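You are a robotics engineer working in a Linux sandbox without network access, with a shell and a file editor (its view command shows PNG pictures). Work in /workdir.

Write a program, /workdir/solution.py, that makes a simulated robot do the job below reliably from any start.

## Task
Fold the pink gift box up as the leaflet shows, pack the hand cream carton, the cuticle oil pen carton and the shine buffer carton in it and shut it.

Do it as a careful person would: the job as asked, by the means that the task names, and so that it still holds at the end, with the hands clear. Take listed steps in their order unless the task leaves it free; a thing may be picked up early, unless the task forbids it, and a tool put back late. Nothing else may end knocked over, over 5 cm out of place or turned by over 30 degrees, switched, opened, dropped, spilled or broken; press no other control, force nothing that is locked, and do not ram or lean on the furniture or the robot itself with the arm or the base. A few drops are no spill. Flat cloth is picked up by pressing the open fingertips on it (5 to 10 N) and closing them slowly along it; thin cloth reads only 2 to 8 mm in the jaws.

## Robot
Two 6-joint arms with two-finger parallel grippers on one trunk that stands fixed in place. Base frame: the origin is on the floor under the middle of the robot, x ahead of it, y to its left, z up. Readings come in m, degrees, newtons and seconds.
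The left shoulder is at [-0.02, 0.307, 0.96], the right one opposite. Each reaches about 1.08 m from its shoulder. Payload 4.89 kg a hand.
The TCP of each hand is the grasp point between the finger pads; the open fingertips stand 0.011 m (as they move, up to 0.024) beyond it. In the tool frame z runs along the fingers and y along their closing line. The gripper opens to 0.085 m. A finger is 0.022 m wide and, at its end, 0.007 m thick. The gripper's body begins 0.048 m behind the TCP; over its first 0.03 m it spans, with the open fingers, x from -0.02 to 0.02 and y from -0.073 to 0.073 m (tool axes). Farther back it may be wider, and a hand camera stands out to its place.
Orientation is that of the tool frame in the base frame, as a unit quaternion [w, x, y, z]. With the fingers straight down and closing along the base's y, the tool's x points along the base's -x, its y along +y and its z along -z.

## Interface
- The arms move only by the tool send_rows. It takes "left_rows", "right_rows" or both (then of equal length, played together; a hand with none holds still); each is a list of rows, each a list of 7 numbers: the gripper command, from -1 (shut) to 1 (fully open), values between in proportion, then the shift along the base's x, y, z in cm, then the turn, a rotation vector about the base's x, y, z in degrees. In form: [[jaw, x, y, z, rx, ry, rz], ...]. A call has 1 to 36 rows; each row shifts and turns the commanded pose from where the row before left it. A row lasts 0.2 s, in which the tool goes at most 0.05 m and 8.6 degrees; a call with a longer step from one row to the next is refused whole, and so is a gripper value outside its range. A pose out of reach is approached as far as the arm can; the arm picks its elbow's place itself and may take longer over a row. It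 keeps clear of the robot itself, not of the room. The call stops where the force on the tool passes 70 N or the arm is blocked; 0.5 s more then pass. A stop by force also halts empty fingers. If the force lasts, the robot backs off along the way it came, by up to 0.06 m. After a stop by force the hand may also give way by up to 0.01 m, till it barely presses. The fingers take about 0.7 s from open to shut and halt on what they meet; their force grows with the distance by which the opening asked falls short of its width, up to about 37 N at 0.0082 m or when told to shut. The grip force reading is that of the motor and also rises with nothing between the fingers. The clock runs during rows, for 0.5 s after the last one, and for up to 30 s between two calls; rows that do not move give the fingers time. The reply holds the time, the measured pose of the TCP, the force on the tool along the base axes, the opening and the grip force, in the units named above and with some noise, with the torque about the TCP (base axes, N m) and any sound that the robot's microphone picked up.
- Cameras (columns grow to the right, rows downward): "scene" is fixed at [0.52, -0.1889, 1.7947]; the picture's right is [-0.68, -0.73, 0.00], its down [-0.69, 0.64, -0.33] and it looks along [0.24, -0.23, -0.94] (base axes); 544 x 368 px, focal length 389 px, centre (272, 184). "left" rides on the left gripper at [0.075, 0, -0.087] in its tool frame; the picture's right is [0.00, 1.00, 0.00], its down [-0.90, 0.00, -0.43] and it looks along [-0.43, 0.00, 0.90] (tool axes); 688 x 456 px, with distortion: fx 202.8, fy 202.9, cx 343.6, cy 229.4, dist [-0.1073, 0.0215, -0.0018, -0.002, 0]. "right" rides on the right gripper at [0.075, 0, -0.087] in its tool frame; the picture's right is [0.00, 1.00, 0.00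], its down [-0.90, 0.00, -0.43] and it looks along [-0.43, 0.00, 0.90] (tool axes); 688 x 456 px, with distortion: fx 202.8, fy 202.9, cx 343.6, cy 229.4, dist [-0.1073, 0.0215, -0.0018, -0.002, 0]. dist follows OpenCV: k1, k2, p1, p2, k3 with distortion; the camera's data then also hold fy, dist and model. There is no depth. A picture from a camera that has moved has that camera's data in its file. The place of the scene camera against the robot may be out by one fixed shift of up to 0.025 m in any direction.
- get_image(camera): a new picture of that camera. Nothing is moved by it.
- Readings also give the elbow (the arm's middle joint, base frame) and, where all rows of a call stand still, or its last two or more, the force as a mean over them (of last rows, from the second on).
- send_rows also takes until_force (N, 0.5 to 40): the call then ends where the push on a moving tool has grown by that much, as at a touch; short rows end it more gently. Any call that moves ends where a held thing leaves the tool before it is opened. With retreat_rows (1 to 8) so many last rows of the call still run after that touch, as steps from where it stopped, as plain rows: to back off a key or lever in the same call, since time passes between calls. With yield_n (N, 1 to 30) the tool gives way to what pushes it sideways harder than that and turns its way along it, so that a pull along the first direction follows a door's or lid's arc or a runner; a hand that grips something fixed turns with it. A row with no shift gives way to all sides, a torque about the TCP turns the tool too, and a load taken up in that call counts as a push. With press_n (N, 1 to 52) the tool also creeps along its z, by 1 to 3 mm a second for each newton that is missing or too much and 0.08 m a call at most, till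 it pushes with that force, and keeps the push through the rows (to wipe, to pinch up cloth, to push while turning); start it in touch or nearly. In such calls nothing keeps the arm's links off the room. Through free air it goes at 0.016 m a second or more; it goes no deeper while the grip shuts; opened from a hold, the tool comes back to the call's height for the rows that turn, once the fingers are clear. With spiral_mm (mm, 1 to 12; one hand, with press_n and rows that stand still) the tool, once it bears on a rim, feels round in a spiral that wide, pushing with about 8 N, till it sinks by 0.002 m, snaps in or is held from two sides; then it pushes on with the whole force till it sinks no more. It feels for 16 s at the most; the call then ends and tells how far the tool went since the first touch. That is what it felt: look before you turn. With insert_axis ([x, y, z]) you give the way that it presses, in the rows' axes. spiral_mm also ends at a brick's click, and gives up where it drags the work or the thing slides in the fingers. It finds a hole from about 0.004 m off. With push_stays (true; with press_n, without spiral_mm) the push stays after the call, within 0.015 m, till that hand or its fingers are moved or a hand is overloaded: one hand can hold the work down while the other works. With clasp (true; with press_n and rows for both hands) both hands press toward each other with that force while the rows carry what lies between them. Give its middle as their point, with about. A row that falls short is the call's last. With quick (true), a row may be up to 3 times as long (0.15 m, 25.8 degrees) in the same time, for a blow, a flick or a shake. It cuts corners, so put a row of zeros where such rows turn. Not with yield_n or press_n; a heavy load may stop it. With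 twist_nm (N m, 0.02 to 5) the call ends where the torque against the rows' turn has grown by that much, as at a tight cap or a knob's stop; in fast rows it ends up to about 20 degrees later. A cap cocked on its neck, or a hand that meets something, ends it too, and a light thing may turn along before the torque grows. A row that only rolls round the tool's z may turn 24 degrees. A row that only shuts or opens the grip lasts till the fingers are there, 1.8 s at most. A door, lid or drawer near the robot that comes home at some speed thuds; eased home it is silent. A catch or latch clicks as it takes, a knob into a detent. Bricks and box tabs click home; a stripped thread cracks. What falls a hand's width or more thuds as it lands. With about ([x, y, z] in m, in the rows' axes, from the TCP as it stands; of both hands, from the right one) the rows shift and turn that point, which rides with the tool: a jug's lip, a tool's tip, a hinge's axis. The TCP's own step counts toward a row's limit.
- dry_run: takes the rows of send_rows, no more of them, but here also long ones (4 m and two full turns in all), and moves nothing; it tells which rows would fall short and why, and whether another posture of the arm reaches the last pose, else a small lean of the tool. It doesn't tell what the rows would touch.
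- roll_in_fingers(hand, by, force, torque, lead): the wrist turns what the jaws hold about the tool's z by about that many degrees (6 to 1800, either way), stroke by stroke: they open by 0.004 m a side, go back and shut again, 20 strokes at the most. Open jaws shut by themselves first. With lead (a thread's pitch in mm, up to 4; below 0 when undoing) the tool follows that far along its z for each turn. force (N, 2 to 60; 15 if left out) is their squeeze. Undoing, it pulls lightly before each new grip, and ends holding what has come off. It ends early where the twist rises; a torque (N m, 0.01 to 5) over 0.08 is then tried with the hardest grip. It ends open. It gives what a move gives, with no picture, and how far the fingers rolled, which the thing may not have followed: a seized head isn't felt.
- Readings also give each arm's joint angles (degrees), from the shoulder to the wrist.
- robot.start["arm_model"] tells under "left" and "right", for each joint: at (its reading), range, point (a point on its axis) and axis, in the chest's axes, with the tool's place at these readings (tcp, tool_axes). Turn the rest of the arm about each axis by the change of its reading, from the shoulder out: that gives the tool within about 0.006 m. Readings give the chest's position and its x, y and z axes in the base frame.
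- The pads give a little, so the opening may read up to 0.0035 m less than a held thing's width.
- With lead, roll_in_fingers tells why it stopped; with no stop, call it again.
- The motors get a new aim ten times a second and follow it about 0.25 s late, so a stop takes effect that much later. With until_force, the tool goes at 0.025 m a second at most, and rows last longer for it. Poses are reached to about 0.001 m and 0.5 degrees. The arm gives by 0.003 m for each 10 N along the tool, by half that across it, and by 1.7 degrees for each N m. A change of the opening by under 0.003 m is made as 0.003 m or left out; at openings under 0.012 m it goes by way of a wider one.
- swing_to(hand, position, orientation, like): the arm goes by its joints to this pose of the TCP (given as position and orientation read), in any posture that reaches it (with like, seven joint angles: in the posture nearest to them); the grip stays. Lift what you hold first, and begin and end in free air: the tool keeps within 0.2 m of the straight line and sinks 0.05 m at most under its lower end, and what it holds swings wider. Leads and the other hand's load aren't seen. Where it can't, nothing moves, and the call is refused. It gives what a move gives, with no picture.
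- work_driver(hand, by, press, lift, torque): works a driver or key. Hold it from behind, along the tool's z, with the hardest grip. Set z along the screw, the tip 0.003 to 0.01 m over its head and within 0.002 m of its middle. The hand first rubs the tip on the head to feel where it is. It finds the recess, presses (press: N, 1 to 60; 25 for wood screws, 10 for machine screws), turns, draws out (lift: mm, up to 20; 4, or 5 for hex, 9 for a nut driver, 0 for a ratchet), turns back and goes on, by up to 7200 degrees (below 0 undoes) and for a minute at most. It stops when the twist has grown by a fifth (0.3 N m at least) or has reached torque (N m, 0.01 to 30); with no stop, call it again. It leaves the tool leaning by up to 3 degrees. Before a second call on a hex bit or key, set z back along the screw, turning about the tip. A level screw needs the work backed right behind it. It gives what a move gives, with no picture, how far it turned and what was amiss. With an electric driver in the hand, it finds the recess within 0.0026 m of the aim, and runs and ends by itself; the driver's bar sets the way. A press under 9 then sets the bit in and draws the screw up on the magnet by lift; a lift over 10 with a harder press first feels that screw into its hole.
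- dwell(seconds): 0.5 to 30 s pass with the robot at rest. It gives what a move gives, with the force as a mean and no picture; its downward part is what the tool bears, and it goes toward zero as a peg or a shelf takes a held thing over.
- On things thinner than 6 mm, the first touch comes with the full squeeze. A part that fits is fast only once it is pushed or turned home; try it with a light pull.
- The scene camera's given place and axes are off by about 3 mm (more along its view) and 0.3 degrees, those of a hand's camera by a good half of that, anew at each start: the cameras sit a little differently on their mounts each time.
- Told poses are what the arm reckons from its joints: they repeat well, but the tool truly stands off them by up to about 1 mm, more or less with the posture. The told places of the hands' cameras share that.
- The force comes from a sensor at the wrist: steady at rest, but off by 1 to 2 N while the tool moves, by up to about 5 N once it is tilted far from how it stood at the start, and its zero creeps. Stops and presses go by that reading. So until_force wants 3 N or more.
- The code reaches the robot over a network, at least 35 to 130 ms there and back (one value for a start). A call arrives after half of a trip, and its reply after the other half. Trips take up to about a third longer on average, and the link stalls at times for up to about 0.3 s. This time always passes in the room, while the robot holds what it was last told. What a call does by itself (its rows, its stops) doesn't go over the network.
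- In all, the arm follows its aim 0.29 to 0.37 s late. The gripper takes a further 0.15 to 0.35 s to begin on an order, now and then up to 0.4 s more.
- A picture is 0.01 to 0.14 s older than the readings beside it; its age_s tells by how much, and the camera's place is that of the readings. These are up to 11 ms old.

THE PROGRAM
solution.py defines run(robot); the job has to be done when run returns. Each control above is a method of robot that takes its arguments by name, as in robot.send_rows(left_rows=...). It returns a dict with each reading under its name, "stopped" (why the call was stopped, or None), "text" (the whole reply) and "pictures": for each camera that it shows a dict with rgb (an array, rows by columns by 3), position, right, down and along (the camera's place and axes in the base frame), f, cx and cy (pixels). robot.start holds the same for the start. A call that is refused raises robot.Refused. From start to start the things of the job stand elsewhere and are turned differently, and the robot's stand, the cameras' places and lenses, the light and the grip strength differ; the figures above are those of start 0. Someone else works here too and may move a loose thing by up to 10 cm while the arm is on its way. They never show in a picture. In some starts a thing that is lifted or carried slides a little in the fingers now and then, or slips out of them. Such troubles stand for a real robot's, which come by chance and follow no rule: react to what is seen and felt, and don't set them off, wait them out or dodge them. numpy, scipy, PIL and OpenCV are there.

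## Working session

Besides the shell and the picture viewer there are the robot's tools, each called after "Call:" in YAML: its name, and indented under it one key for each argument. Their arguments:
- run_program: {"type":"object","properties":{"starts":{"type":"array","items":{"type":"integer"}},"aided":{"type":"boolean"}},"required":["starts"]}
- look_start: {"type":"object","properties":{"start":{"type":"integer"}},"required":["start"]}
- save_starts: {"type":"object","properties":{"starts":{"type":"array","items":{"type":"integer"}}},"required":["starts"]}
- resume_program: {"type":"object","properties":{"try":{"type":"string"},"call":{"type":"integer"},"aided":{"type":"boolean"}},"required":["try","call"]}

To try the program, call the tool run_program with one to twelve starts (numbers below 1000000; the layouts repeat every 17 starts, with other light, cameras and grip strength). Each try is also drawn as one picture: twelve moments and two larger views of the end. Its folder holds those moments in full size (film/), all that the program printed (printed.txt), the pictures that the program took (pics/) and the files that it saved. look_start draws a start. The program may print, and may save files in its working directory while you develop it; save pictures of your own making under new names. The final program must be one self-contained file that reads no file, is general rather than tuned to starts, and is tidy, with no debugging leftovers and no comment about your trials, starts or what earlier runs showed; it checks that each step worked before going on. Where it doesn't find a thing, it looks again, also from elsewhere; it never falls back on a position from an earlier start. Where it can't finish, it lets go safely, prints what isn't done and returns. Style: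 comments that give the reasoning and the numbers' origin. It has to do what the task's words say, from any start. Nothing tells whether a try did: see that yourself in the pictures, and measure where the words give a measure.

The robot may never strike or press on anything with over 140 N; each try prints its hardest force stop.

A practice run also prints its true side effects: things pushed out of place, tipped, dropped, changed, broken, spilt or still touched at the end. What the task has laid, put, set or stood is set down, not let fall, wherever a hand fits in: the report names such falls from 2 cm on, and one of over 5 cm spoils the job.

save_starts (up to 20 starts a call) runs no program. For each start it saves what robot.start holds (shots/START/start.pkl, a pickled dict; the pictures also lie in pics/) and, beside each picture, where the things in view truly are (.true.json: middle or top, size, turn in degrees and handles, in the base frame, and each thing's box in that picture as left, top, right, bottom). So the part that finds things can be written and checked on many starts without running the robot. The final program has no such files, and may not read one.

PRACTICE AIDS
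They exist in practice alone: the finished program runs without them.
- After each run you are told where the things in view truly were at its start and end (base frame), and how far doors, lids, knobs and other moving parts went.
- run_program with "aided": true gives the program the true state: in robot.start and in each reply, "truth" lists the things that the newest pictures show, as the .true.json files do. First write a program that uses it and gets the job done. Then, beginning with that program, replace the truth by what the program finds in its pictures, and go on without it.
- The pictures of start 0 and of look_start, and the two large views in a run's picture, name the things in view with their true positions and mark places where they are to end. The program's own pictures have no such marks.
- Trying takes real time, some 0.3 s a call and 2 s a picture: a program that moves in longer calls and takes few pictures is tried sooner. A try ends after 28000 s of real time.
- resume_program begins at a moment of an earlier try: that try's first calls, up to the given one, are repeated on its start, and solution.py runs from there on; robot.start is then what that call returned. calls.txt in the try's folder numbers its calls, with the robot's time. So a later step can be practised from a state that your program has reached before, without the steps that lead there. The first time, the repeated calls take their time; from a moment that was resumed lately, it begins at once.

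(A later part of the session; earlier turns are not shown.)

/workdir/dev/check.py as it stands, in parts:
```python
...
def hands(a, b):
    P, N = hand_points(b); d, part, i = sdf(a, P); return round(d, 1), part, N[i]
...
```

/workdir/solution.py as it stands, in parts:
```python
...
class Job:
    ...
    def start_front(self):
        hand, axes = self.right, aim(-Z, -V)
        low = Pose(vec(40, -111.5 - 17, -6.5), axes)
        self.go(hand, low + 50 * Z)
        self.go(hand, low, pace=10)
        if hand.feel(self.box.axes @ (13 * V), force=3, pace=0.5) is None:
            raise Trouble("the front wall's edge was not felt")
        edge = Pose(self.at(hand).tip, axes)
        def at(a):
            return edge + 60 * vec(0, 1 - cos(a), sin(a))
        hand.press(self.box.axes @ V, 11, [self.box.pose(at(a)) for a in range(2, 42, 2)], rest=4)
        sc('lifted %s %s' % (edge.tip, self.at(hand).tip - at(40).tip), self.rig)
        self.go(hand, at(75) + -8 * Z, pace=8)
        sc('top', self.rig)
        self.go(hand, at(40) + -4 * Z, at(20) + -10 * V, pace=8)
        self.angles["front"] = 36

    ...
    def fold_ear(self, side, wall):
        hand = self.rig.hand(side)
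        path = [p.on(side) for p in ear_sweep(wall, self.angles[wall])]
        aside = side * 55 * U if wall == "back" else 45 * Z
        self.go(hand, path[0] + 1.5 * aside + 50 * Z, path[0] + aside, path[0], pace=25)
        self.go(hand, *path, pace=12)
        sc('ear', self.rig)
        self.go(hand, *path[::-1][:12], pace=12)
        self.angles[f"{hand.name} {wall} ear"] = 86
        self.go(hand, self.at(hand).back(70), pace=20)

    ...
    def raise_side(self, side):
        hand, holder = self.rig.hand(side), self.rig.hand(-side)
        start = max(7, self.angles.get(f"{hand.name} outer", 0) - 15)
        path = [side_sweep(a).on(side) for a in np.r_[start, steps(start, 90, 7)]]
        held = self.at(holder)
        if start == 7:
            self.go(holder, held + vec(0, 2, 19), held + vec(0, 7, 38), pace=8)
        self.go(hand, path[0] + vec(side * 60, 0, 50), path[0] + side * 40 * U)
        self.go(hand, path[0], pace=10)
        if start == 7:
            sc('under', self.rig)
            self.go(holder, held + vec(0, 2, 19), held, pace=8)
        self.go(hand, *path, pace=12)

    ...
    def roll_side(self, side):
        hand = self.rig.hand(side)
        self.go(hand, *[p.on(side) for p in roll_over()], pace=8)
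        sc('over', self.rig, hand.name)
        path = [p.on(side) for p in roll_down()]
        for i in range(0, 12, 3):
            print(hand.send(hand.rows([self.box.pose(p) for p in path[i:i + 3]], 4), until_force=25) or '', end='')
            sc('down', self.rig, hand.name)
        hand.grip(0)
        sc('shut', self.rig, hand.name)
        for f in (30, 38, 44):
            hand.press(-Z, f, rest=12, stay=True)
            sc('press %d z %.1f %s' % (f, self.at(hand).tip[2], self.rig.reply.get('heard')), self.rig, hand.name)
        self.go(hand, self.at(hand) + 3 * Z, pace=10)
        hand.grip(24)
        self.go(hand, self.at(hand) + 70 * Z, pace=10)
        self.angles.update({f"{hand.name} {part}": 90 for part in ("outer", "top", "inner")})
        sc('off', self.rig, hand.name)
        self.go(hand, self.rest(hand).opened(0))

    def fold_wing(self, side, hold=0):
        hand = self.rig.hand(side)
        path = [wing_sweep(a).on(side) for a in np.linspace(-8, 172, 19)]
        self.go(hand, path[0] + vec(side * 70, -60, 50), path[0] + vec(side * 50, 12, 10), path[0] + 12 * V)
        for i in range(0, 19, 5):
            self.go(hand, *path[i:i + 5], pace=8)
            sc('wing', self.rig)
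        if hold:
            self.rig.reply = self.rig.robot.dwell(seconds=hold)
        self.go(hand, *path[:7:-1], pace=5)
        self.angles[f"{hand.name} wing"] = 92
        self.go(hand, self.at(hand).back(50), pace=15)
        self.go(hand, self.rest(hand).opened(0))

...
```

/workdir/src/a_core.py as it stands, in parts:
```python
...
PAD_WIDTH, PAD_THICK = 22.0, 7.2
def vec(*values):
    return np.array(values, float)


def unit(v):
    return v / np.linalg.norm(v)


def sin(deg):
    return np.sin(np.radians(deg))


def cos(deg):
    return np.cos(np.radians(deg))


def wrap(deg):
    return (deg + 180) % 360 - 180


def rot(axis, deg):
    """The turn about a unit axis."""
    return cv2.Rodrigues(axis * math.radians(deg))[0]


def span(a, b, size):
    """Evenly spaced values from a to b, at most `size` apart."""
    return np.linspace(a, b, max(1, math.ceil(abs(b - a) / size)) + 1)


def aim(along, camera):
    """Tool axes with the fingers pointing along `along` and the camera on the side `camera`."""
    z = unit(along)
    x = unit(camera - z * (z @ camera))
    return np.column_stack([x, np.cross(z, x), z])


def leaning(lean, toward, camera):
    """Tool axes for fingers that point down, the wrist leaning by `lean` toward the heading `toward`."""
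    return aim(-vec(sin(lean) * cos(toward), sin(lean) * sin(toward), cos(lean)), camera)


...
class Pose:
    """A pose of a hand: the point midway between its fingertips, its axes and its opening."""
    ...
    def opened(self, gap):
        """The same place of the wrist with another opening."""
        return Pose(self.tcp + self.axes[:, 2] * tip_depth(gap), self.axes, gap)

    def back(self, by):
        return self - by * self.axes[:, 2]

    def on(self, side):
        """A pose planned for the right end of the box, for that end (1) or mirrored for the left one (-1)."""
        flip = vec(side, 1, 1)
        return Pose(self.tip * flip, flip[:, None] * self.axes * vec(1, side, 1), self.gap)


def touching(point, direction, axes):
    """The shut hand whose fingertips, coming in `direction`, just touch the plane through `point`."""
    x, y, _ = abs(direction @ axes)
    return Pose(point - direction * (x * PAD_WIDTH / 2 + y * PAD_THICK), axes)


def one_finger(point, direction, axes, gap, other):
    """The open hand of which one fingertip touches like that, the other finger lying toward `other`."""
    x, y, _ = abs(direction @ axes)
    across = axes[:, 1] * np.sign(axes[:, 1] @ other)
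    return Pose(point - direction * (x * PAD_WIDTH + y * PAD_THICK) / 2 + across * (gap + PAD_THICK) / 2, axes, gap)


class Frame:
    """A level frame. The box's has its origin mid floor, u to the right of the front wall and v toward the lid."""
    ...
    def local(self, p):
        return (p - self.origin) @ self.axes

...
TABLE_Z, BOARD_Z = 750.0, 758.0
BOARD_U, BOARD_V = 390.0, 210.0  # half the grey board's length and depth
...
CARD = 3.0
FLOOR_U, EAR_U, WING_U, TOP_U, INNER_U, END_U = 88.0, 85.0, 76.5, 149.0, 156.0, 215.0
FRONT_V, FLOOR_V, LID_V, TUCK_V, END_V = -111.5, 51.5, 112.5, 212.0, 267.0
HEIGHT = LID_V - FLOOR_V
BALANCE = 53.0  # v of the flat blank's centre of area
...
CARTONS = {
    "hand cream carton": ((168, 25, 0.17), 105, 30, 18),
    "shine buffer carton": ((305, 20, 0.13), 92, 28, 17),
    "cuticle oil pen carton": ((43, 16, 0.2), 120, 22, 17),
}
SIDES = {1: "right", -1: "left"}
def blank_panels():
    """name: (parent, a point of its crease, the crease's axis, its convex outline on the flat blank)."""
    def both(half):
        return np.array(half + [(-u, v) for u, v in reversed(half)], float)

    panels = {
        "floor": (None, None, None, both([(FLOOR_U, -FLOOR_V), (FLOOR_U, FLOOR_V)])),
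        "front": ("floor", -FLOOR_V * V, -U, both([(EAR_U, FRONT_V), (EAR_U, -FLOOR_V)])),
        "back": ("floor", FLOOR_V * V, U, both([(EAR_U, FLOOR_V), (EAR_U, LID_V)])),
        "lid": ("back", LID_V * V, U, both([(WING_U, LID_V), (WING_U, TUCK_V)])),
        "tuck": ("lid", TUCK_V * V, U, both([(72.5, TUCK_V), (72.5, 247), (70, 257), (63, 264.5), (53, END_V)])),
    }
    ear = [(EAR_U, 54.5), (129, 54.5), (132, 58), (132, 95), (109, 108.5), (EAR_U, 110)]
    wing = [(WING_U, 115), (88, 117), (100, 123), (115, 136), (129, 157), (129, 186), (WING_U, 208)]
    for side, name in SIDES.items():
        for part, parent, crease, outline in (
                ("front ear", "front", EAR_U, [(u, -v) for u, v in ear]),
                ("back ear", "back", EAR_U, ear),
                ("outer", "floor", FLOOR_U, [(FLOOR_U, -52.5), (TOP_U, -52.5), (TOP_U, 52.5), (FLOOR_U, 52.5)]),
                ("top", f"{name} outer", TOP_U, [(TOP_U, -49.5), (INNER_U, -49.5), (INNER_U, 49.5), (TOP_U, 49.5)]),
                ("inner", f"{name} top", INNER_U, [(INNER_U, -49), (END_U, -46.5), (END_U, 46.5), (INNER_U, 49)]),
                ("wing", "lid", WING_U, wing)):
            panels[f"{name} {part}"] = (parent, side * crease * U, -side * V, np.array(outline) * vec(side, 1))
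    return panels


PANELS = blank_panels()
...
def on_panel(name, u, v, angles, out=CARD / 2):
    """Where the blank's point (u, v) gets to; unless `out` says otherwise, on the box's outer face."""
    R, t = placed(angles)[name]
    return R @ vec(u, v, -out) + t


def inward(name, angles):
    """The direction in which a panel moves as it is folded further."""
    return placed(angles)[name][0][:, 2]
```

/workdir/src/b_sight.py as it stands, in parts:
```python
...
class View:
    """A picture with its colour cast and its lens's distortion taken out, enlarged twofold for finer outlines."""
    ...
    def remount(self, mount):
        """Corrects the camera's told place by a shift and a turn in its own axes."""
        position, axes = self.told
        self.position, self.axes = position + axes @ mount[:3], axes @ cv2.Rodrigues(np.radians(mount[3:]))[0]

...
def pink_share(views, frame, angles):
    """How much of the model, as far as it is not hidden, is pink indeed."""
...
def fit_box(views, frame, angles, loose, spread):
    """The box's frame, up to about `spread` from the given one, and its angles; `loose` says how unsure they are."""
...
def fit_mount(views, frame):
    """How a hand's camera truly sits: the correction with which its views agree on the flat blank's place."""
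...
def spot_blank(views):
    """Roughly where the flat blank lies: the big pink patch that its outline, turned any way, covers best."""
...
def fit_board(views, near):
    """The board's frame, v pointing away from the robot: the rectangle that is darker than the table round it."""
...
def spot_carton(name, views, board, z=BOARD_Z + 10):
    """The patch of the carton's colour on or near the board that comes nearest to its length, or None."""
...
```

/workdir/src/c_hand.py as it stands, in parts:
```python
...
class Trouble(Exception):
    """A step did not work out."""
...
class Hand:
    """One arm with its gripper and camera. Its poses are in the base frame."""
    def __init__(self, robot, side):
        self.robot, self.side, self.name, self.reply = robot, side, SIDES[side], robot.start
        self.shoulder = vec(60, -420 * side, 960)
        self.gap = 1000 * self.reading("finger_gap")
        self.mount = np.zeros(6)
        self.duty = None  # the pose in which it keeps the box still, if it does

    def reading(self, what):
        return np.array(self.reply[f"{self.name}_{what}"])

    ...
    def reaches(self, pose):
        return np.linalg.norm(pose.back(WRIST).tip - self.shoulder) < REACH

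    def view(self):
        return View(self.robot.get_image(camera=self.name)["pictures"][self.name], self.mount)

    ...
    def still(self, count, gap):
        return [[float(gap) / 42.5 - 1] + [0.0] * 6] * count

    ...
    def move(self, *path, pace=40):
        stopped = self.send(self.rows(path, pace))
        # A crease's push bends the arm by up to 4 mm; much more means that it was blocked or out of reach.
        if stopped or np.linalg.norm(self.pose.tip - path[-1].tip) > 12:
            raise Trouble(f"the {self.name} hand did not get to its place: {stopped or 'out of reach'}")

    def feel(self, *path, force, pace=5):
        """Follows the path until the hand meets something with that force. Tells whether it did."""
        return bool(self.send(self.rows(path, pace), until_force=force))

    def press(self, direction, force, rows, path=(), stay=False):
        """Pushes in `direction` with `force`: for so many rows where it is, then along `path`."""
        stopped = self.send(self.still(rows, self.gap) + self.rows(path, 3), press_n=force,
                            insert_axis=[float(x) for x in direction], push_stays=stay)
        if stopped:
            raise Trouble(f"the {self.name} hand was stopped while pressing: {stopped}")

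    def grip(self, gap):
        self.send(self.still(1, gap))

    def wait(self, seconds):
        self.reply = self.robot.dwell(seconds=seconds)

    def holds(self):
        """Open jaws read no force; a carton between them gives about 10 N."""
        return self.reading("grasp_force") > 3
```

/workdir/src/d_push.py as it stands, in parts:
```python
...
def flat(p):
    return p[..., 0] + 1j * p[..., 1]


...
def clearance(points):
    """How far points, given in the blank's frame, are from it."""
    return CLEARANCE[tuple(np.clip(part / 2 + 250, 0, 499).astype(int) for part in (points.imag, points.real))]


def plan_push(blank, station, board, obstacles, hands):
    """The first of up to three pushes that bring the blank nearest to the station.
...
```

```bash
cd /workdir; cat > src/e_poses.py <<'E'


# ---------------------------------------------------------------------------------------------------------------
# Where the fingers go, in the box's frame. Poses for one end of the box are those of the right end.
#
# A crease gives with 2 to 5 N at its panel's edge and springs back to about 0.55 of its bend beyond 9 degrees, or
# to 0.63 if the bend is held for 10 s. So a panel that has to stay square is bent to 150 to 170 degrees. The blank
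# weighs about 0.5 N, so one hand always keeps it still. The wrist's leans keep the gripper's linkage (64 mm wide at
# 49 mm from the tips, 130 mm at 90) and its camera off the panels and the board.
# ---------------------------------------------------------------------------------------------------------------

# Idle hands watch from two sides: the right camera is behind the front wall, so that this wall shows in outline.
REST = {-1: Pose(vec(-230, -70, 240), leaning(25, 270, -V)), 1: Pose(vec(240, 70, 240), aim(-Z, -V))}
PEEK = Pose(vec(0, -20, 125), aim(-Z, -V))

OVERHANG = 30.0  # pressed down by the board's 8 mm, this much of the front wall tips the tuck flap up by over 50 mm
LEVER = touching(vec(-30, -98, CARD / 2), -Z, leaning(20, 270, -U))
FLOOR_PIN = touching(vec(-10, 0, CARD / 2), -Z, leaning(38, 195, -V))
FLAP_PIN = touching(vec(-172, 0, CARD / 2), -Z, leaning(35, 180, -V))
WALL_PIN = touching(vec(84, -25, HEIGHT + CARD / 2), -Z, leaning(55, 0, -V))
FRONT_GRIP = Pose(vec(37, -FLOOR_V, 41), leaning(34, 0, -U))


def hook_back(a):
    """Fingertips 20 mm in under the tuck flap's side. Lifting there bends the back wall's crease, the farthest."""
    angles = {"back": a, "lid": min(a, 9)}
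    n = inward("tuck", angles)
    return touching(on_panel("tuck", 72.5, 236, angles), n, leaning(55, 345, -V)).back(-20) - 5 * n


def overbend_back(top):
    """From the hook's last place over the lid's outside to the back wall, which is pressed on down to `top`."""
    path = [touching(on_panel("lid", 52, 205, {"back": 130, "lid": 9}), inward("back", {"back": 135}),
                     leaning(25, 10, -V))]
    for a in span(130, top, 4):
        path.append(touching(on_panel("back", 25, 99, {"back": a}), inward("back", {"back": a}), leaning(12, 60, -V)))
    return path


def poke_front(a):
    angles = {"front": a}
    axes = leaning(np.interp(a, [110, 160], [45, 30]), 270, U)
    return touching(on_panel("front", 35, -100, angles), inward("front", angles), axes)


def ear_sweep(wall, lean):
    """Round with an ear of a wall that stands at `lean`. The back one is pushed low, which spares its loose wall."""
    name, path = f"right {wall} ear", []
    for a in np.linspace(-38, 168, 20):
        angles = {wall: lean, name: a}
        axes, v = leaning(15, 0, -V), -FLOOR_V - 28
        if wall == "back":
            axes = (rot(U, (lean - 90) * np.interp(a, [30, 120], [1, 0]))
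                    @ leaning(np.interp(a, [50, 120], [61, 40]), np.interp(a, [30, 130], [0, -35]), -V))
            v = FLOOR_V + np.interp(a, [50, 120], [28, 16])
        path.append(touching(on_panel(name, EAR_U + 36, v, angles), inward(name, angles), axes))
    return path


def nudge_back(a):
    angles = {"back": a}
    return touching(on_panel("right wing", 116, 165, angles), inward("back", angles), leaning(35, 0, Z))


def lift_side(a):
    """Under the side flap's end. Lifting there bends the outer wall's crease, the farthest."""
    angles = {"right outer": a}
    point = on_panel("right inner", 195, np.interp(a, [15, 60], [-25, 0]), angles)
    return touching(point, inward("right inner", angles), leaning(50, 0, -V))


def roll_over():
    """One finger lays the upright flap's end level, while the other opens to the outside of the wall."""
    path = []
    for a in span(10, 90, 10):
        angles = {"right outer": 90, "right top": a}
        axes = rot(U, a * 12 / 90) @ leaning(50 - a * 35 / 90, 0, -V)
        path.append(one_finger(on_panel("right inner", 197, 0, angles), inward("right inner", angles), axes,
                               np.interp(a, [0, 60], [0, 72]), U))
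    return path


def roll_down():
    """That finger turns the inner wall down while the other closes in on the outer wall.

    The hand tilts by 36 degrees meanwhile: only so does its palm get down on the wall's top to press the tabs home.
    """
    path = []
    for a in span(7.5, 90, 7.5):
        inside = on_panel("right inner", 197, 0, {"right outer": 90, "right top": 90, "right inner": a})
        width = max(FLOOR_U + CARD / 2 + np.interp(a, [0, 20, 50], [20, 8, 1]) - inside[0], 12.5)
        lean, tilt = np.interp(a, [0, 45], [15, 0]), np.interp(a, [0, 80], [12, 36])
        axes, gap = rot(U, tilt) @ leaning(lean, 0, -V), width / cos(lean)
        finger = inside + vec(0, (tilt - 12) * 1.3, PAD_WIDTH / 2 * sin(tilt) * cos(a))
        path.append(Pose(finger + axes[:, 1] * np.sign(axes[0, 1]) * gap / 2, axes, gap))
    return path


def wing_sweep(a):
    """One finger takes the wing round; past square the other backs the lid, which would give way otherwise."""
    angles, axes = {"back": 90, "right wing": a}, leaning(70, 0, Z)
    point = on_panel("right wing", WING_U + np.interp(a, [110, 170], [42, 32]), 168, angles)
    n = inward("right wing", angles)
    to_lid = FLOOR_V + 2 - one_finger(point, n, axes, 0, V).tip[1] + np.interp(a, [100, 130], [12, 0])
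    return one_finger(point, n, axes, 50 if a < 90 else min(50, to_lid), V)


def pinch_tuck(lid, tuck):
    point = on_panel("tuck", 0, TUCK_V + 26, {"back": 90, "lid": lid, "tuck": tuck}, out=0)
    return Pose(point, rot(U, lid + tuck) @ aim(-Z, U))


# Picking: the wrist leans toward the shoulder for reach, and the fingers take only the carton's upper half.
PITCH, GRIP_HEIGHT = 18.0, 10.0
SQUEEZE = 2.5  # asking for this much less than its width gives about 10 N, which a light carton bears


def over_box(v, z, gap):
    """A carton on its way down. Near the front wall the wrist leans back, to keep the linkage off that wall."""
    return Pose(vec(0, v, z), rot(U, np.interp(v, [-25, -8], [-15, 0])) @ leaning(PITCH, 0, U), gap)


def shove(u, v):
    """Two fingertips, 40 apart so that it stays square, at the front face of a carton on the box's floor."""
    return Pose(vec(u, v - PAD_WIDTH / 2, 7), leaning(np.interp(v, [-19, 20], [8, -5]), 90, -V), 40)


def pull_lid(a):
    """Behind the lid: at its edge while it leans back, then on its outside."""
    angles = {"back": 90, "lid": a}
    if a < 0:
        return touching(on_panel("lid", 10, TUCK_V, angles) - 20 * Z, -V, aim(-Z, -V))
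    return touching(on_panel("lid", 10, TUCK_V - 20, angles), inward("lid", angles), aim(-Z, -V))


def wrap_corner(lid, tuck):
    """One fingertip on the lid and one on the tuck flap, which sets both their angles."""
    angles = {"back": 90, "lid": lid, "tuck": tuck}
    rear, front = on_panel("lid", 0, TUCK_V - 22, angles), on_panel("tuck", 0, TUCK_V + 35, angles)
    return Pose((rear + front) / 2, aim(np.cross(rear - front, U), U), np.linalg.norm(rear - front))


def push_lid(a):
    angles = {"back": 90, "lid": a}
    axes = leaning(np.interp(a, [66, 78, 86], [50, 25, 10]), 270, U)
    return one_finger(on_panel("lid", 0, TUCK_V - 22, angles), inward("lid", angles), axes, 62, -V)
E
cat > src/f_job.py <<'E'


# ---------------------------------------------------------------------------------------------------------------
# The job
# ---------------------------------------------------------------------------------------------------------------

class Job:
    def __init__(self, robot):
        self.robot = robot
        self.hands = {side: Hand(robot, side) for side in SIDES}
        self.left, self.right = self.hands[-1], self.hands[1]
        self.scene_mount = np.zeros(6)
        self.board = self.station = self.box = None  # the station is where the box is folded
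        self.angles = dict.fromkeys(PANELS, 0.0)
        self.overbend = {"back": 153.0, "front": 153.0}
        self.cartons = {}
        self.packed = {}  # name: the width that it takes up in the box
        self.carrier = None

    # ---- Moving in the box's frame ----

    def go(self, hand, *path, pace=40):
        hand.move(*map(self.box.pose, path), pace=pace)

    def at(self, hand):
        pose = hand.pose
        return Pose(self.box.local(pose.tip), self.box.axes.T @ pose.axes, pose.gap)

    def park(self, hand):
        rest = self.station.pose(REST[hand.side])
        if np.linalg.norm(hand.pose.tip - rest.tip) > 5 or hand.gap:
            hand.move(rest)

    def pin(self, hand, pose, force=22):
        """Keeps the box still by pressing on it. 22 N give far more friction than a crease's few newtons need."""
        pose = pose.on(hand.side) if pose is WALL_PIN else pose
        if hand.duty is not None and np.allclose(hand.duty.tip, pose.tip):
            return
        self.release(hand)
        self.go(hand, pose.back(60) + 50 * Z, pose + 25 * Z)
        self.go(hand, pose + 3 * Z, pace=6)
        hand.duty = pose
        hand.press(-Z, force, 18, stay=True)

    def hold_front(self, hand):
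        """Keeps the box still, and its front wall square, by pinching that wall."""
        if hand.duty is FRONT_GRIP:
            return
        self.release(self.hands[-hand.side])
        self.release(hand)
        pose = FRONT_GRIP.on(hand.side).opened(40)
        self.go(hand, pose + vec(hand.side * 90, -30, 130), pose + 70 * Z)
        self.go(hand, pose, pace=15)
        hand.duty = FRONT_GRIP
        hand.grip(0)
        self.angles["front"] = 90

    def release(self, hand):
        duty, hand.duty = hand.duty, None
        if duty is FRONT_GRIP:
            hand.grip(40)
            self.go(hand, self.at(hand) + 70 * Z, self.at(hand) + vec(hand.side * 90, -30, 130), pace=20)
        elif duty is not None:
            self.go(hand, self.at(hand) + 12 * Z, pace=6)
            self.go(hand, self.at(hand).back(90), pace=20)
        self.park(hand)

    def free_hands(self):
        """After a mishap: sets down what is carried and draws the hands back the way that their fingers point."""
        for hand in sorted(self.hands.values(), key=lambda hand: hand.duty is not None):
            try:
                if hand is self.carrier and hand.holds():
                    lifted = self.at(hand) + max(0, 100 - self.at(hand).tip[2]) * Z
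                    self.go(hand, lifted, Pose(vec(hand.side * 260, 10, 100), lifted.axes, hand.gap), pace=15)
                    self.set_down(hand, 105)
                elif hand.duty is None and self.at(hand).tip[2] < 200:
                    hand.grip(min(85, hand.gap + 8))
                    self.go(hand, self.at(hand).back(70), self.at(hand).back(70) + 80 * Z, pace=12)
                self.release(hand)
            except Trouble as trouble:
                print(f"While clearing the hands, {trouble}.")
        self.carrier = None

    def achieve(self, what, step, check, done, tries=3):
        """Does a step and checks it, until it is done."""
        for _ in range(tries):
            if done():
                return
            try:
                step()
            except Trouble as trouble:
                print(f"Trying to {what}: {trouble}.")
                self.free_hands()
            check()
        if not done():
            raise Trouble(f"could not {what}")

    def bend(self, what, step, least, unsure):
        """Achieves that panels stay at the angles in `least` or beyond. `unsure` is as for look."""
        self.achieve(what, step, lambda: self.look(unsure), lambda: all(self.angles[p] >= least[p] for p in least))

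    # ---- Looking ----

    def scene(self):
        return View(self.robot.get_image(camera="scene")["pictures"]["scene"], self.scene_mount)

    def more_views(self):
        """Views of the table, for as long as they are asked for: at last from other places, with the arms aside."""
        for attempt in range(3):
            idle = [hand for hand in self.hands.values() if hand.duty is None]
            for hand in idle if attempt else ():
                hand.move(hand.pose + vec(-50, -130 * hand.side, 0))
            yield self.scene()
            yield from (hand.view() for hand in idle)

    def look(self, unsure):
        """Measures the box with the idle hands' cameras. `unsure`: by how much which panels' angles may be off."""
        idle = [hand for hand in self.hands.values() if hand.duty is None]
        for hand in idle:
            self.park(hand)
        views = [hand.view() for hand in idle]
        box, angles = fit_box(views, self.box, self.angles, unsure, 5)
        if np.linalg.norm(box.origin - self.box.origin) > 15 or pink_share(views, box, angles) < 0.82:
            # It is not as expected: it may have been moved by some 100 mm, or a panel may have sprung back.
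            if not any(self.angles.values()):
                box = spot_blank(self.more_views()) or box
            box, angles = fit_box(views + [self.scene()], box, self.angles, {p: 2 * unsure[p] for p in unsure}, 40)
            box, angles = fit_box(views, box, angles, unsure, 5)
            if pink_share(views, box, angles) < 0.7:
                raise Trouble("the box is not to be made out")
        self.box, self.angles = box, angles

    def find(self, name):
        found = []
        for view in self.more_views():
            found += filter(None, [spot_carton(name, [view], self.board)])
            if found and (found[-1].whole or len(found) > 2):
                break
        if not found:
            raise Trouble(f"the {name} is not to be seen")
        self.cartons[name] = min(found, key=lambda carton: carton.misfit)

    def survey(self):
        """Finds the blank, the board and the cartons, and learns how the cameras truly sit."""
        self.box = spot_blank(self.more_views())
        if self.box is None:
            raise Trouble("the flat box is not to be seen")
        scene = self.scene()
        rough = fit_board([scene], self.box.point(BALANCE * V))
        self.choose_station(rough)
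        for hand in self.hands.values():
            self.park(hand)
        for hand in self.hands.values():
            self.calibrate(hand)
        self.choose_station(fit_board([hand.view() for hand in self.hands.values()], rough.origin))
        self.scene_mount[:3] = (self.board.origin - rough.origin) @ scene.axes
        self.look({})
        for name in CARTONS:
            self.find(name)

    def choose_station(self, board):
        """On the board's front edge, at y = -150 for the left arm's reach unless the left flap would overhang."""
        u = max(board.local(vec(board.origin[0], -150, 0))[0], 200 - BOARD_U)
        x, y, _ = board.point(vec(u, -BOARD_V - FRONT_V - OVERHANG, 0))
        self.board, self.station = board, Frame(x, y, BOARD_Z + CARD / 2, board.yaw)

    def calibrate(self, hand):
        """A camera's told place puts the box up to 5 mm out; views with the hand turned three ways reveal that."""
        for _ in range(3):
            self.look({})
            views = []
            for pose in (Pose(vec(110, 30, 200), leaning(25, 0, -U)), None, Pose(vec(110, 30, 200), aim(-Z, U))):
                hand.move(self.station.pose(pose.on(hand.side) if pose else REST[hand.side]))
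                views.append(hand.view())
            self.park(hand)
            mount = fit_mount(views, self.box)
            for view in views:
                view.remount(mount)
            blank, flat_angles = fit_box(views, self.box, {}, {}, 3)
            if all(pink_share([view], blank, flat_angles) > 0.88 for view in views):
                hand.mount = mount
                return

    # ---- Taking cartons ----

    def over_board(self, points):
        return (abs(self.board.local(points)[..., :2]) < vec(BOARD_U, BOARD_V)).all(-1)

    def grasp_pose(self, hand, carton):
        # A carton that hangs over the board's edge slopes down to the table, so its middle is a little lower.
        on_board = self.over_board(carton.line())
        ground = BOARD_Z if on_board[3] else BOARD_Z - 3 if on_board.any() else TABLE_Z
        across = np.cross(Z, carton.along) * (carton.width / 2 + 20)
        if self.over_board(np.array([carton.middle + across, carton.middle - across])).any():
            ground = max(ground, BOARD_Z - 5)
        end = carton.along * (1 if carton.along @ (hand.shoulder - carton.middle) > 0 else -1)
        axes = aim(-cos(PITCH) * Z - sin(PITCH) * end, end)
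        tips = vec(*carton.middle[:2], ground + GRIP_HEIGHT)
        poses = [Pose(tips, rot(end, roll) @ axes, carton.width - SQUEEZE) for roll in (0, 12, -12)]
        return next((pose for pose in poses if hand.reaches(pose + 90 * Z)), None)

    def draw_in(self, hand, carton):
        """Rakes a carton that is too far to grasp nearer, with the open fingertips of a hand that leans far back."""
        toward = unit((hand.shoulder - carton.middle) * vec(1, 1, 0))
        beyond = abs(carton.along @ toward) * carton.length / 2 + carton.width / 2 + 25
        axes = aim(-cos(40) * Z - sin(40) * toward, Z)
        pose = Pose(vec(*(carton.middle - beyond * toward)[:2], BOARD_Z + 8), axes, 0)
        hand.move(pose + 150 * toward + 150 * Z, pose + 45 * Z)
        hand.feel(pose, force=5)
        hand.move(hand.pose + 120 * toward, pace=8)
        hand.move(hand.pose + 100 * toward + 150 * Z)

    def pick(self, name):
        """Takes a carton with the hand on its side and lifts it 35 mm. Gives that hand."""
        carton = self.cartons[name]
        hand = self.hands[1 if self.station.local(carton.middle)[0] > -60 else -1]
        self.park(hand)
        # It is looked at again on the way down, until it lies where the hand is aiming: it may have been moved.
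        for height in (90, 50, 50, 50, 50):
            grasp = self.grasp_pose(hand, carton)
            if grasp is None:
                self.park(hand)
                self.draw_in(hand, carton)
                raise Trouble(f"the {name} was out of reach and had to be drawn nearer")
            wide = grasp.opened(carton.width + 16)
            if height == 90:
                hand.move(Pose(wide.tip + 0.25 * (hand.pose.tip - wide.tip) + 80 * Z, wide.axes, wide.gap))
            hand.move(wide + height * Z)
            seen = spot_carton(name, [hand.view()], self.board, grasp.tip[2] + 4)
            if seen is None:
                raise Trouble(f"the {name} is no longer where it was")
            if not seen.whole and np.linalg.norm(seen.middle - carton.middle) < carton.length / 3:
                # Glare hides one end: what is seen tells only where it lies across its length.
                seen.middle += seen.along * (seen.along @ (carton.middle - seen.middle))
            settled = np.linalg.norm((seen.middle - carton.middle)[:2]) < 8 and abs(seen.along @ carton.along) > cos(8)
            carton = seen
            if settled and height == 50:
                break
        grasp = self.grasp_pose(hand, carton) or grasp
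        wide = grasp.opened(carton.width + 16)
        hand.move(wide + 35 * Z)
        if hand.feel(wide, force=6) and hand.pose.tip[2] > wide.tip[2] + 3:
            raise Trouble(f"a finger met something on its way down to the {name}")
        # If nothing is met at its width, it lies on its narrow side.
        for width in (carton.width, carton.thick):
            hand.grip(width - SQUEEZE)
            if hand.holds():
                break
        self.carrier = hand
        hand.move(hand.pose + 35 * Z, pace=8)
        if not hand.holds():
            raise Trouble(f"the {name} did not come up")
        return hand

    def set_down(self, hand, drop):
        hand.feel(hand.pose - drop * Z, force=4)
        hand.grip(hand.gap + 14)
        self.carrier = None
        hand.move(hand.pose + 60 * Z, pace=15)

    # ---- Getting the blank to the station ----

    def in_the_way(self, name):
        """The fingers pass low up to 330 mm beside the station, and 180 mm beside the lid's part of the blank."""
        u, v, _ = self.station.local(self.cartons[name].line()).T
        return ((abs(u) < 350) & (v < 120) | (abs(u) < 200) & (v < 320)).any()

    def put_aside(self, name):
        hand = self.pick(name)
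        others = [carton.line() for other, carton in self.cartons.items() if other != name]

        def room(u, v):
            line = self.station.point(vec(u, v, 0) + np.linspace(-60, 60, 7)[:, None] * V)
            straddling = abs(abs(self.board.local(line[3])[0]) - BOARD_U) < 30
            return min(70, clearance(flat(self.box.local(line))).min(), 70 - 20 * straddling,
                       *[abs(flat(line)[:, None] - flat(other)).min() for other in others])

        u, v = max([(hand.side * u, v) for u in (430, 490, 550, 610) for v in (20, 100)], key=lambda p: room(*p))
        spot = self.station.pose(Pose(vec(u, v, GRIP_HEIGHT + 35), leaning(PITCH, 270, -V), hand.gap))
        hand.move(spot, pace=25)
        ground = BOARD_Z if self.over_board(spot.tip) else TABLE_Z
        self.set_down(hand, spot.tip[2] - ground - GRIP_HEIGHT + 1)
        self.park(hand)

    def at_station(self):
        """The overhang has to be within 4 mm of its mark; sideways it matters little."""
        u, v, _ = self.station.local(self.box.origin)
        return abs(u) < 18 and abs(v) < 4 and abs(wrap(self.box.yaw - self.station.yaw)) < 2.5

    def push_blank(self):
        obstacles = np.concatenate([flat(carton.line()) for carton in self.cartons.values()])
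        plan = plan_push(self.box, self.station, self.board, obstacles, self.hands)
        if plan is None:
            raise Trouble("no push is possible")
        hand, way, normal = plan
        # Only an upright finger pushes a 3 mm edge without riding up on it. Its foremost corner makes the contact.
        axes = self.station.axes @ aim(-Z, -V)
        corner = axes @ (np.sign(normal @ axes) * vec(PAD_WIDTH / 2, PAD_THICK, 0))
        path = [Pose(point - corner + 0.5 * Z, axes) for point in way]
        before = path[0] - 10 * normal
        hand.move(before + 35 * Z)
        # The idle hand sees whether the blank was moved while this one came.
        watcher = self.hands[-hand.side].view()
        if np.linalg.norm(fit_box([watcher], self.box, {}, {}, 10)[0].origin - self.box.origin) < 10:
            if not hand.feel(before + 2 * Z, force=5):
                hand.move(before, *path, pace=10)
                hand.move(path[-1] - 4 * unit(way[-1] - way[-2]) + 8 * Z, pace=10)
        hand.move(hand.pose + 60 * Z)

    def prepare(self):
        for name in CARTONS:
            self.achieve(f"move the {name} aside", lambda: self.put_aside(name), lambda: self.find(name),
                         lambda: not self.in_the_way(name), 5)
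        self.look({})
        self.achieve("push the blank to the board's edge", self.push_blank, lambda: self.look({}), self.at_station, 20)

    # ---- Folding ----

    def swing(self, hand, poser, start, top, end, then=(), hold=0):
        """Takes a panel from `start` to `top` and on along `then`, and lets it back gently: a snap undoes the fold."""
        self.go(hand, *map(poser, span(start, top, 7)), *then, pace=14)
        if hold:
            hand.wait(hold)
        self.go(hand, *then[::-1], *map(poser, span(top, end, 7)), pace=14)

    def start_back(self):
        """The left hand tips the blank over the board's edge, so that the right one gets under its far end."""
        self.release(self.left)
        if not self.at_station():
            self.achieve("push the blank back", self.push_blank, lambda: self.look({}), self.at_station, 10)
        self.pin(self.left, LEVER, 7)
        under = hook_back(7)
        self.go(self.right, under + vec(110, 0, 90), under + 70 * U)
        self.go(self.right, under, pace=15)
        self.go(self.left, LEVER + 3 * Z, pace=1)
        self.go(self.left, LEVER + 50 * Z, pace=15)
        self.left.duty = None
        self.press_floor()
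        self.swing(self.right, hook_back, 7, 75, 22)
        self.angles["back"] = 33
        self.go(self.right, self.at(self.right) + 50 * U, pace=15)
        self.go(self.right, self.at(self.right) + vec(40, 0, 100))

    def press_floor(self):
        """35 N, for the front wall is going to be lifted with a push of up to 15 N along the board."""
        self.pin(self.left, FLOOR_PIN, 35)

    def start_front(self):
        """A fingertip's side, pressed on the wall's overhanging edge, lifts it by friction."""
        self.press_floor()
        hand = self.right
        low = Pose(vec(40, FRONT_V - 17, -6.5), aim(-Z, -V))
        self.go(hand, low + vec(90, -20, 120), low + 50 * Z)
        self.go(hand, low, pace=10)
        if not hand.feel(self.box.pose(low + 13 * V), force=3, pace=0.5):
            raise Trouble("the front wall's edge was not felt")
        edge = Pose(self.at(hand).tip, low.axes)

        def lifted(a):
            return edge - (FRONT_V + FLOOR_V) * vec(0, 1 - cos(a), sin(a))

        hand.press(self.box.axes @ V, 11, 4, [self.box.pose(lifted(a)) for a in span(2, 40, 2)])
        self.go(hand, lifted(75) - 8 * Z, pace=8)
        self.go(hand, lifted(40) - 4 * Z, lifted(20) - 10 * V, pace=8)
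        self.angles["front"] = 36
        self.go(hand, self.at(hand) + vec(60, -20, 110))

    def next_overbend(self, wall):
        """153 degrees leave a wall at about 86. If it stands short after that, it is bent further by what is missing."""
        if self.angles[wall] > 55:
            self.overbend[wall] = min(168, self.overbend[wall] + (87 - self.angles[wall]) / 0.6)
        return self.overbend[wall]

    def set_back(self):
        self.pin(self.left, FLAP_PIN)
        hand, start = self.right, self.angles["back"] - 15
        self.go(hand, hook_back(start) + vec(90, 0, 70), hook_back(start) + 45 * U)
        self.swing(hand, hook_back, start, 130, 68, overbend_back(self.next_overbend("back")), hold=12)
        self.angles["back"] = 86
        self.go(hand, self.at(hand) + 100 * U, pace=19)

    def set_front(self):
        self.pin(self.left, FLAP_PIN)
        hand, start = self.right, self.angles["front"] - 12
        self.go(hand, poke_front(start) + vec(120, -45, 150), poke_front(start) + vec(0, -45, 60),
                poke_front(start) - 30 * V)
        self.swing(hand, poke_front, start, self.next_overbend("front"), 68, hold=12)
        self.angles["front"] = 86
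        self.go(hand, self.at(hand) - 30 * V, pace=15)
        self.go(hand, self.at(hand) + vec(120, -15, 120))

    def fold_ears(self, hand):
        self.hold_front(self.hands[-hand.side])
        for wall in ("back", "front"):
            ear = f"{hand.name} {wall} ear"
            if self.angles[ear] > 50:
                continue
            path = [pose.on(hand.side) for pose in ear_sweep(wall, self.angles[wall])]
            aside = hand.side * 55 * U if wall == "back" else 45 * Z
            self.go(hand, path[0] + 1.5 * aside + 50 * Z, path[0] + aside, path[0], pace=25)
            self.go(hand, *path, *path[:7:-1], pace=12)
            self.angles[ear] = 84
            self.go(hand, self.at(hand).back(70), pace=20)

    def raise_side(self, hand):
        """Lifts a side flap upright. While it lies flat, the other hand tips the box to let the finger under it."""
        holder, angle = self.hands[-hand.side], self.angles[f"{hand.name} outer"]
        self.hold_front(holder)
        path = [lift_side(a).on(hand.side) for a in span(max(7, angle - 15), 90, 7)]
        held = self.at(holder)
        if angle < 22:
            self.go(holder, held + vec(0, 2, 19), held + vec(0, 7, 38), pace=8)
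        self.go(hand, path[0] + vec(hand.side * 60, 0, 50), path[0] + hand.side * 40 * U)
        self.go(hand, path[0], pace=10)
        if angle < 22:
            self.go(holder, held + vec(0, 2, 19), held, pace=8)
        self.go(hand, *path, pace=12)

    def start_side(self, hand):
        self.raise_side(hand)
        self.go(hand, *[lift_side(a).on(hand.side) for a in span(90, 30, 7)], pace=10)
        self.angles[f"{hand.name} outer"] = 40
        self.go(hand, self.at(hand) + hand.side * 50 * U, self.at(hand) + vec(hand.side * 70, 0, 80))

    def right_back(self, hand):
        """The back wall stays anywhere from 75 to 86 degrees; leaning out, its ear would block the side wall's top."""
        path = [nudge_back(a).on(hand.side) for a in span(62, 98, 6)]
        via = path[0].back(60) + vec(hand.side * 70, -10, 30)
        self.go(hand, via, path[0].back(60), path[0])
        self.go(hand, *path, pace=10)
        self.go(hand, *path[:1:-1], pace=6)
        self.angles["back"] = 86
        self.go(hand, self.at(hand).back(60), via)
        self.park(hand)

    def lock_side(self, hand):
        """Rolls a side flap over the ears and presses its tabs into the floor."""
        self.hold_front(self.hands[-hand.side])
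        if self.angles[f"{SIDES[-hand.side]} inner"] < 45:
            self.right_back(hand)
        self.raise_side(hand)
        self.go(hand, *[pose.on(hand.side) for pose in roll_over()], pace=8)
        path = [self.box.pose(pose.on(hand.side)) for pose in roll_down()]
        # In four parts, for a call also ends when the card, which counts as held, moves between the fingers.
        for i in range(0, len(path), 3):
            hand.feel(*path[i:i + 3], force=25, pace=4)
        if self.at(hand).tip[2] > HEIGHT - 15:
            raise Trouble("the fingers did not get down astride the side wall")
        hand.grip(0)
        # The tabs click home at about 35 N; pressing on beyond that would crush the wall's top.
        for force in (30, 37, 44, 52):
            hand.press(-Z, force, 12, stay=True)
            if hand.reply.get("heard") == "click":
                break
        self.go(hand, self.at(hand) + 3 * Z, pace=10)
        hand.grip(24)
        self.go(hand, self.at(hand) + 70 * Z, pace=10)
        self.angles.update({f"{hand.name} {part}": 90 for part in ("outer", "top", "inner", "front ear", "back ear")})
        self.angles["back"] = 90

    def fold_wing(self, hand):
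        self.release(hand)
        self.pin(self.hands[-hand.side], WALL_PIN)
        path = [wing_sweep(a).on(hand.side) for a in span(-8, 172, 10)]
        self.go(hand, path[0] + vec(hand.side * 70, -60, 50), path[0] + vec(hand.side * 50, 12, 10), path[0] + 12 * V)
        self.go(hand, *path, pace=8)
        hand.wait(1.5)  # leaves it a few degrees past square, so that it enters inside the side wall
        self.go(hand, *path[:7:-1], pace=5)
        self.angles[f"{hand.name} wing"] = 95
        self.go(hand, self.at(hand).back(50), pace=15)

    def fold_tuck(self):
        """The same move bends the lid back to about -30 degrees, which makes room for packing."""
        self.pin(self.left, WALL_PIN)
        hand, start = self.right, (self.angles["lid"], self.angles["tuck"])
        self.go(hand, pinch_tuck(*start).opened(30).back(60) + 30 * Z, pinch_tuck(*start).opened(30).back(50))
        self.go(hand, pinch_tuck(*start).opened(30), pace=15)
        hand.grip(0)
        bends = np.r_[np.linspace(start, (-66, 112), 16), np.linspace((-66, 112), (-31, 58), 8)]
        self.go(hand, *[pinch_tuck(*bend) for bend in bends], pace=8)
        hand.grip(25)
        self.angles.update(lid=-31, tuck=58)
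        self.go(hand, self.at(hand).back(50), pace=15)
        self.release(self.left)

    def fold(self):
        """The leaflet's steps 2 to 6."""
        self.bend("lift the back wall", self.start_back, {"back": 18}, {"back": 15, "lid": 3})
        self.bend("lift the front wall", self.start_front, {"front": 22}, {"front": 20, "back": 2})
        self.bend("set the back wall", self.set_back, {"back": 80}, {"back": 10, "lid": 2, "front": 3})
        self.bend("set the front wall", self.set_front, {"front": 78}, {"front": 10, "back": 2})
        self.release(self.left)
        self.look({"front": 3, "back": 3})
        for hand in (self.left, self.right):
            ears = [f"{hand.name} {wall} ear" for wall in ("back", "front")]
            self.bend(f"fold the {hand.name} ears in", lambda: self.fold_ears(hand), dict.fromkeys(ears, 50),
                      {**dict.fromkeys(ears, 30), "back": 8})
        for hand in (self.right, self.left):
            self.bend(f"raise the {hand.name} outer wall", lambda: self.start_side(hand), {f"{hand.name} outer": 22},
                      {f"{hand.name} outer": 15, f"{hand.name} top": 3, "back": 8})
        for hand in (self.left, self.right):
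            outer, top, inner = (f"{hand.name} {part}" for part in ("outer", "top", "inner"))
            self.bend(f"lock the {hand.name} wall", lambda: self.lock_side(hand), {outer: 78, top: 65},
                      {outer: 20, top: 15, inner: 15, "back": 3, "lid": 3})
        self.release(self.left)
        self.look({"lid": 3})
        for hand in (self.left, self.right):
            wing = f"{hand.name} wing"
            self.bend(f"fold the {wing}", lambda: self.fold_wing(hand), {wing: 50}, {wing: 30, "lid": 4})
        self.achieve("fold the tuck flap", self.fold_tuck, lambda: self.look({"lid": 12, "tuck": 20}),
                     lambda: self.angles["tuck"] > 35 and self.angles["lid"] < -20)

    # ---- Packing ----

    def put_in(self, name):
        """Lowers a carton in front of those that are in already, as deep as the gripper fits between the walls."""
        hand = self.pick(name)
        width = 1000 * hand.reading("finger_gap") + 1
        v = min(-2, FLOOR_V - 7 - sum(self.packed.values()) - width / 2)
        # The linkage clears the rim with the tips 20 mm up in the middle and 26 mm up near the front wall,
        # which leaves the carton 9 to 15 mm to go.
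        end = over_box(v, np.interp(v, [-25, -8], [26, 20]), hand.gap).on(hand.side)
        height = GRIP_HEIGHT + 35 if abs(self.at(hand).tip[0]) > 200 else 100
        self.go(hand, Pose(vec(*self.at(hand).tip[:2], height), self.at(hand).axes, hand.gap),
                Pose(vec(hand.side * 240, -20, height), leaning(PITCH, 270, -V), hand.gap), pace=25)
        self.go(hand, Pose(vec(hand.side * 190, -40, 100), end.axes, hand.gap), pace=25)
        # It may have slid along between the fingers; the box is only 39 mm longer than the longest carton.
        seen = spot_carton(name, [hand.view()], self.board, hand.pose.tip[2] + 4)
        if seen and seen.whole:
            end -= np.clip(self.box.local(seen.middle)[0] - self.at(hand).tip[0], -25, 25) * U
        above = [Pose(vec(end.tip[0], min(v, -8) - 12, 100), end.axes, hand.gap),
                 Pose(vec(end.tip[0], min(v, -8), 80), end.axes, hand.gap)]
        self.go(hand, *above, pace=20)
        if not hand.holds():
            raise Trouble(f"the {name} slipped out")
        hand.feel(self.box.pose(end + 25 * Z), self.box.pose(end), force=5)
        if self.at(hand).tip[2] > 45:
            raise Trouble(f"the {name} caught on the box")
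        hand.grip(width + 4)
        self.carrier = None
        self.go(hand, self.at(hand) + 22 * Z, pace=6)
        self.go(hand, *[pose.opened(hand.gap) for pose in above[::-1]], pace=15)
        self.packed[name] = width
        if hand is self.left:
            self.park(hand)

    def check_packed(self, name):
        """Looks into the box, and pushes the carton to the back if others are still to come."""
        hand = self.right
        self.go(hand, PEEK + vec(60, -30, 20), PEEK)
        carton = spot_carton(name, [hand.view()], self.board)
        u, v, _ = self.box.local(carton.middle) if carton else vec(FLOOR_U, 0, 0)
        if abs(u) > WING_U or abs(v) > FLOOR_V:
            self.packed.pop(name, None)
        else:
            width = self.packed.setdefault(name, carton.width)
            face = v - width / 2 - abs(carton.along @ self.box.axes[:, 1]) * 30
            goal, u = FLOOR_V - 2.5 - sum(self.packed.values()), np.clip(u, -10, 10)
            # Beyond 26 mm from the middle there is no room for the fingers between the carton and the front wall.
            if len(self.packed) < len(CARTONS) and -22 < face < goal - 2:
                path = [shove(u, at) for at in span(face - 4, goal, 5)]
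                self.go(hand, path[0] + 70 * Z)
                if not hand.feel(self.box.pose(path[0]), force=5):
                    hand.feel(*map(self.box.pose, path), force=6)
                self.go(hand, shove(u, min(goal - 6, 0)) + 15 * Z, shove(u, -15) + 70 * Z, pace=12)
        self.go(hand, PEEK + vec(60, -30, 20))
        self.look({"lid": 3})

    def pack(self):
        for name in CARTONS:
            def step():
                self.find(name)
                self.put_in(name)

            self.achieve(f"pack the {name}", step, lambda: self.check_packed(name), lambda: name in self.packed, 5)

    # ---- Shutting ----

    def lower_lid(self):
        """Bent to 80 degrees, the lid stays at about 40, where the open hand can span it and its flap."""
        self.pin(self.left, WALL_PIN)
        hand, start = self.right, self.angles["lid"] - 12
        self.go(hand, pull_lid(start) + vec(70, 0, 110), pull_lid(start) + 90 * Z)
        self.go(hand, pull_lid(start), pace=15)
        self.go(hand, *map(pull_lid, np.r_[span(start, 80, 6), span(80, 10, 6)]), pace=8)
        self.angles["lid"] = 40
        self.go(hand, self.at(hand) + 70 * Z, pace=15)

    def tuck_in(self):
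        """The flap has to be bent past 106 degrees to get in behind the front wall. Then the lid is pressed home."""
        self.pin(self.left, WALL_PIN)
        hand = self.right
        path = [wrap_corner(50, tuck) for tuck in span(40, 113, 8)] + [wrap_corner(a, 113) for a in span(53, 65, 3)]
        path += [push_lid(a) for a in span(66, 86, 2)]
        self.go(hand, path[0] + vec(60, 0, 120), path[0] + 70 * Z)
        self.go(hand, path[0], pace=8)
        self.go(hand, *path, pace=5)
        hand.press(-Z, 10, 14)
        self.angles.update(lid=90, tuck=90)
        self.go(hand, self.at(hand) + 20 * Z, pace=4)
        self.go(hand, self.at(hand) + vec(40, 0, 90))
        self.release(self.left)

    def shut(self):
        self.bend("lower the lid", self.lower_lid, {"lid": 26}, {"lid": 15, "tuck": 8})
        self.bend("shut the lid", self.tuck_in, {"lid": 84}, {"lid": 20, "tuck": 15})


def run(robot):
    job = Job(robot)
    stages = [("find the things", job.survey), ("lay the blank ready", job.prepare), ("fold the box", job.fold),
              ("pack the cartons", job.pack), ("shut the lid", job.shut)]
    for i, (_, stage) in enumerate(stages):
        try:
            stage()
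        except Trouble as trouble:
            if job.station:
                job.free_hands()
            print(f"Stopped: {trouble}. Not done: {', '.join(what for what, _ in stages[i:])}.")
            return
    print("The box is folded, packed and shut.")
E
cat > src/mk.sh <<'E'
#!/bin/bash
# mk.sh [debug pieces]
cd /workdir/src; cat a_core.py b_sight.py c_hand.py d_push.py e_poses.py f_job.py "$@" > ../solution.py; python3 -m py_compile ../solution.py; wc -l ../solution.py
E
chmod +x src/mk.sh; src/mk.sh
```

```text
1357 ../solution.py
```

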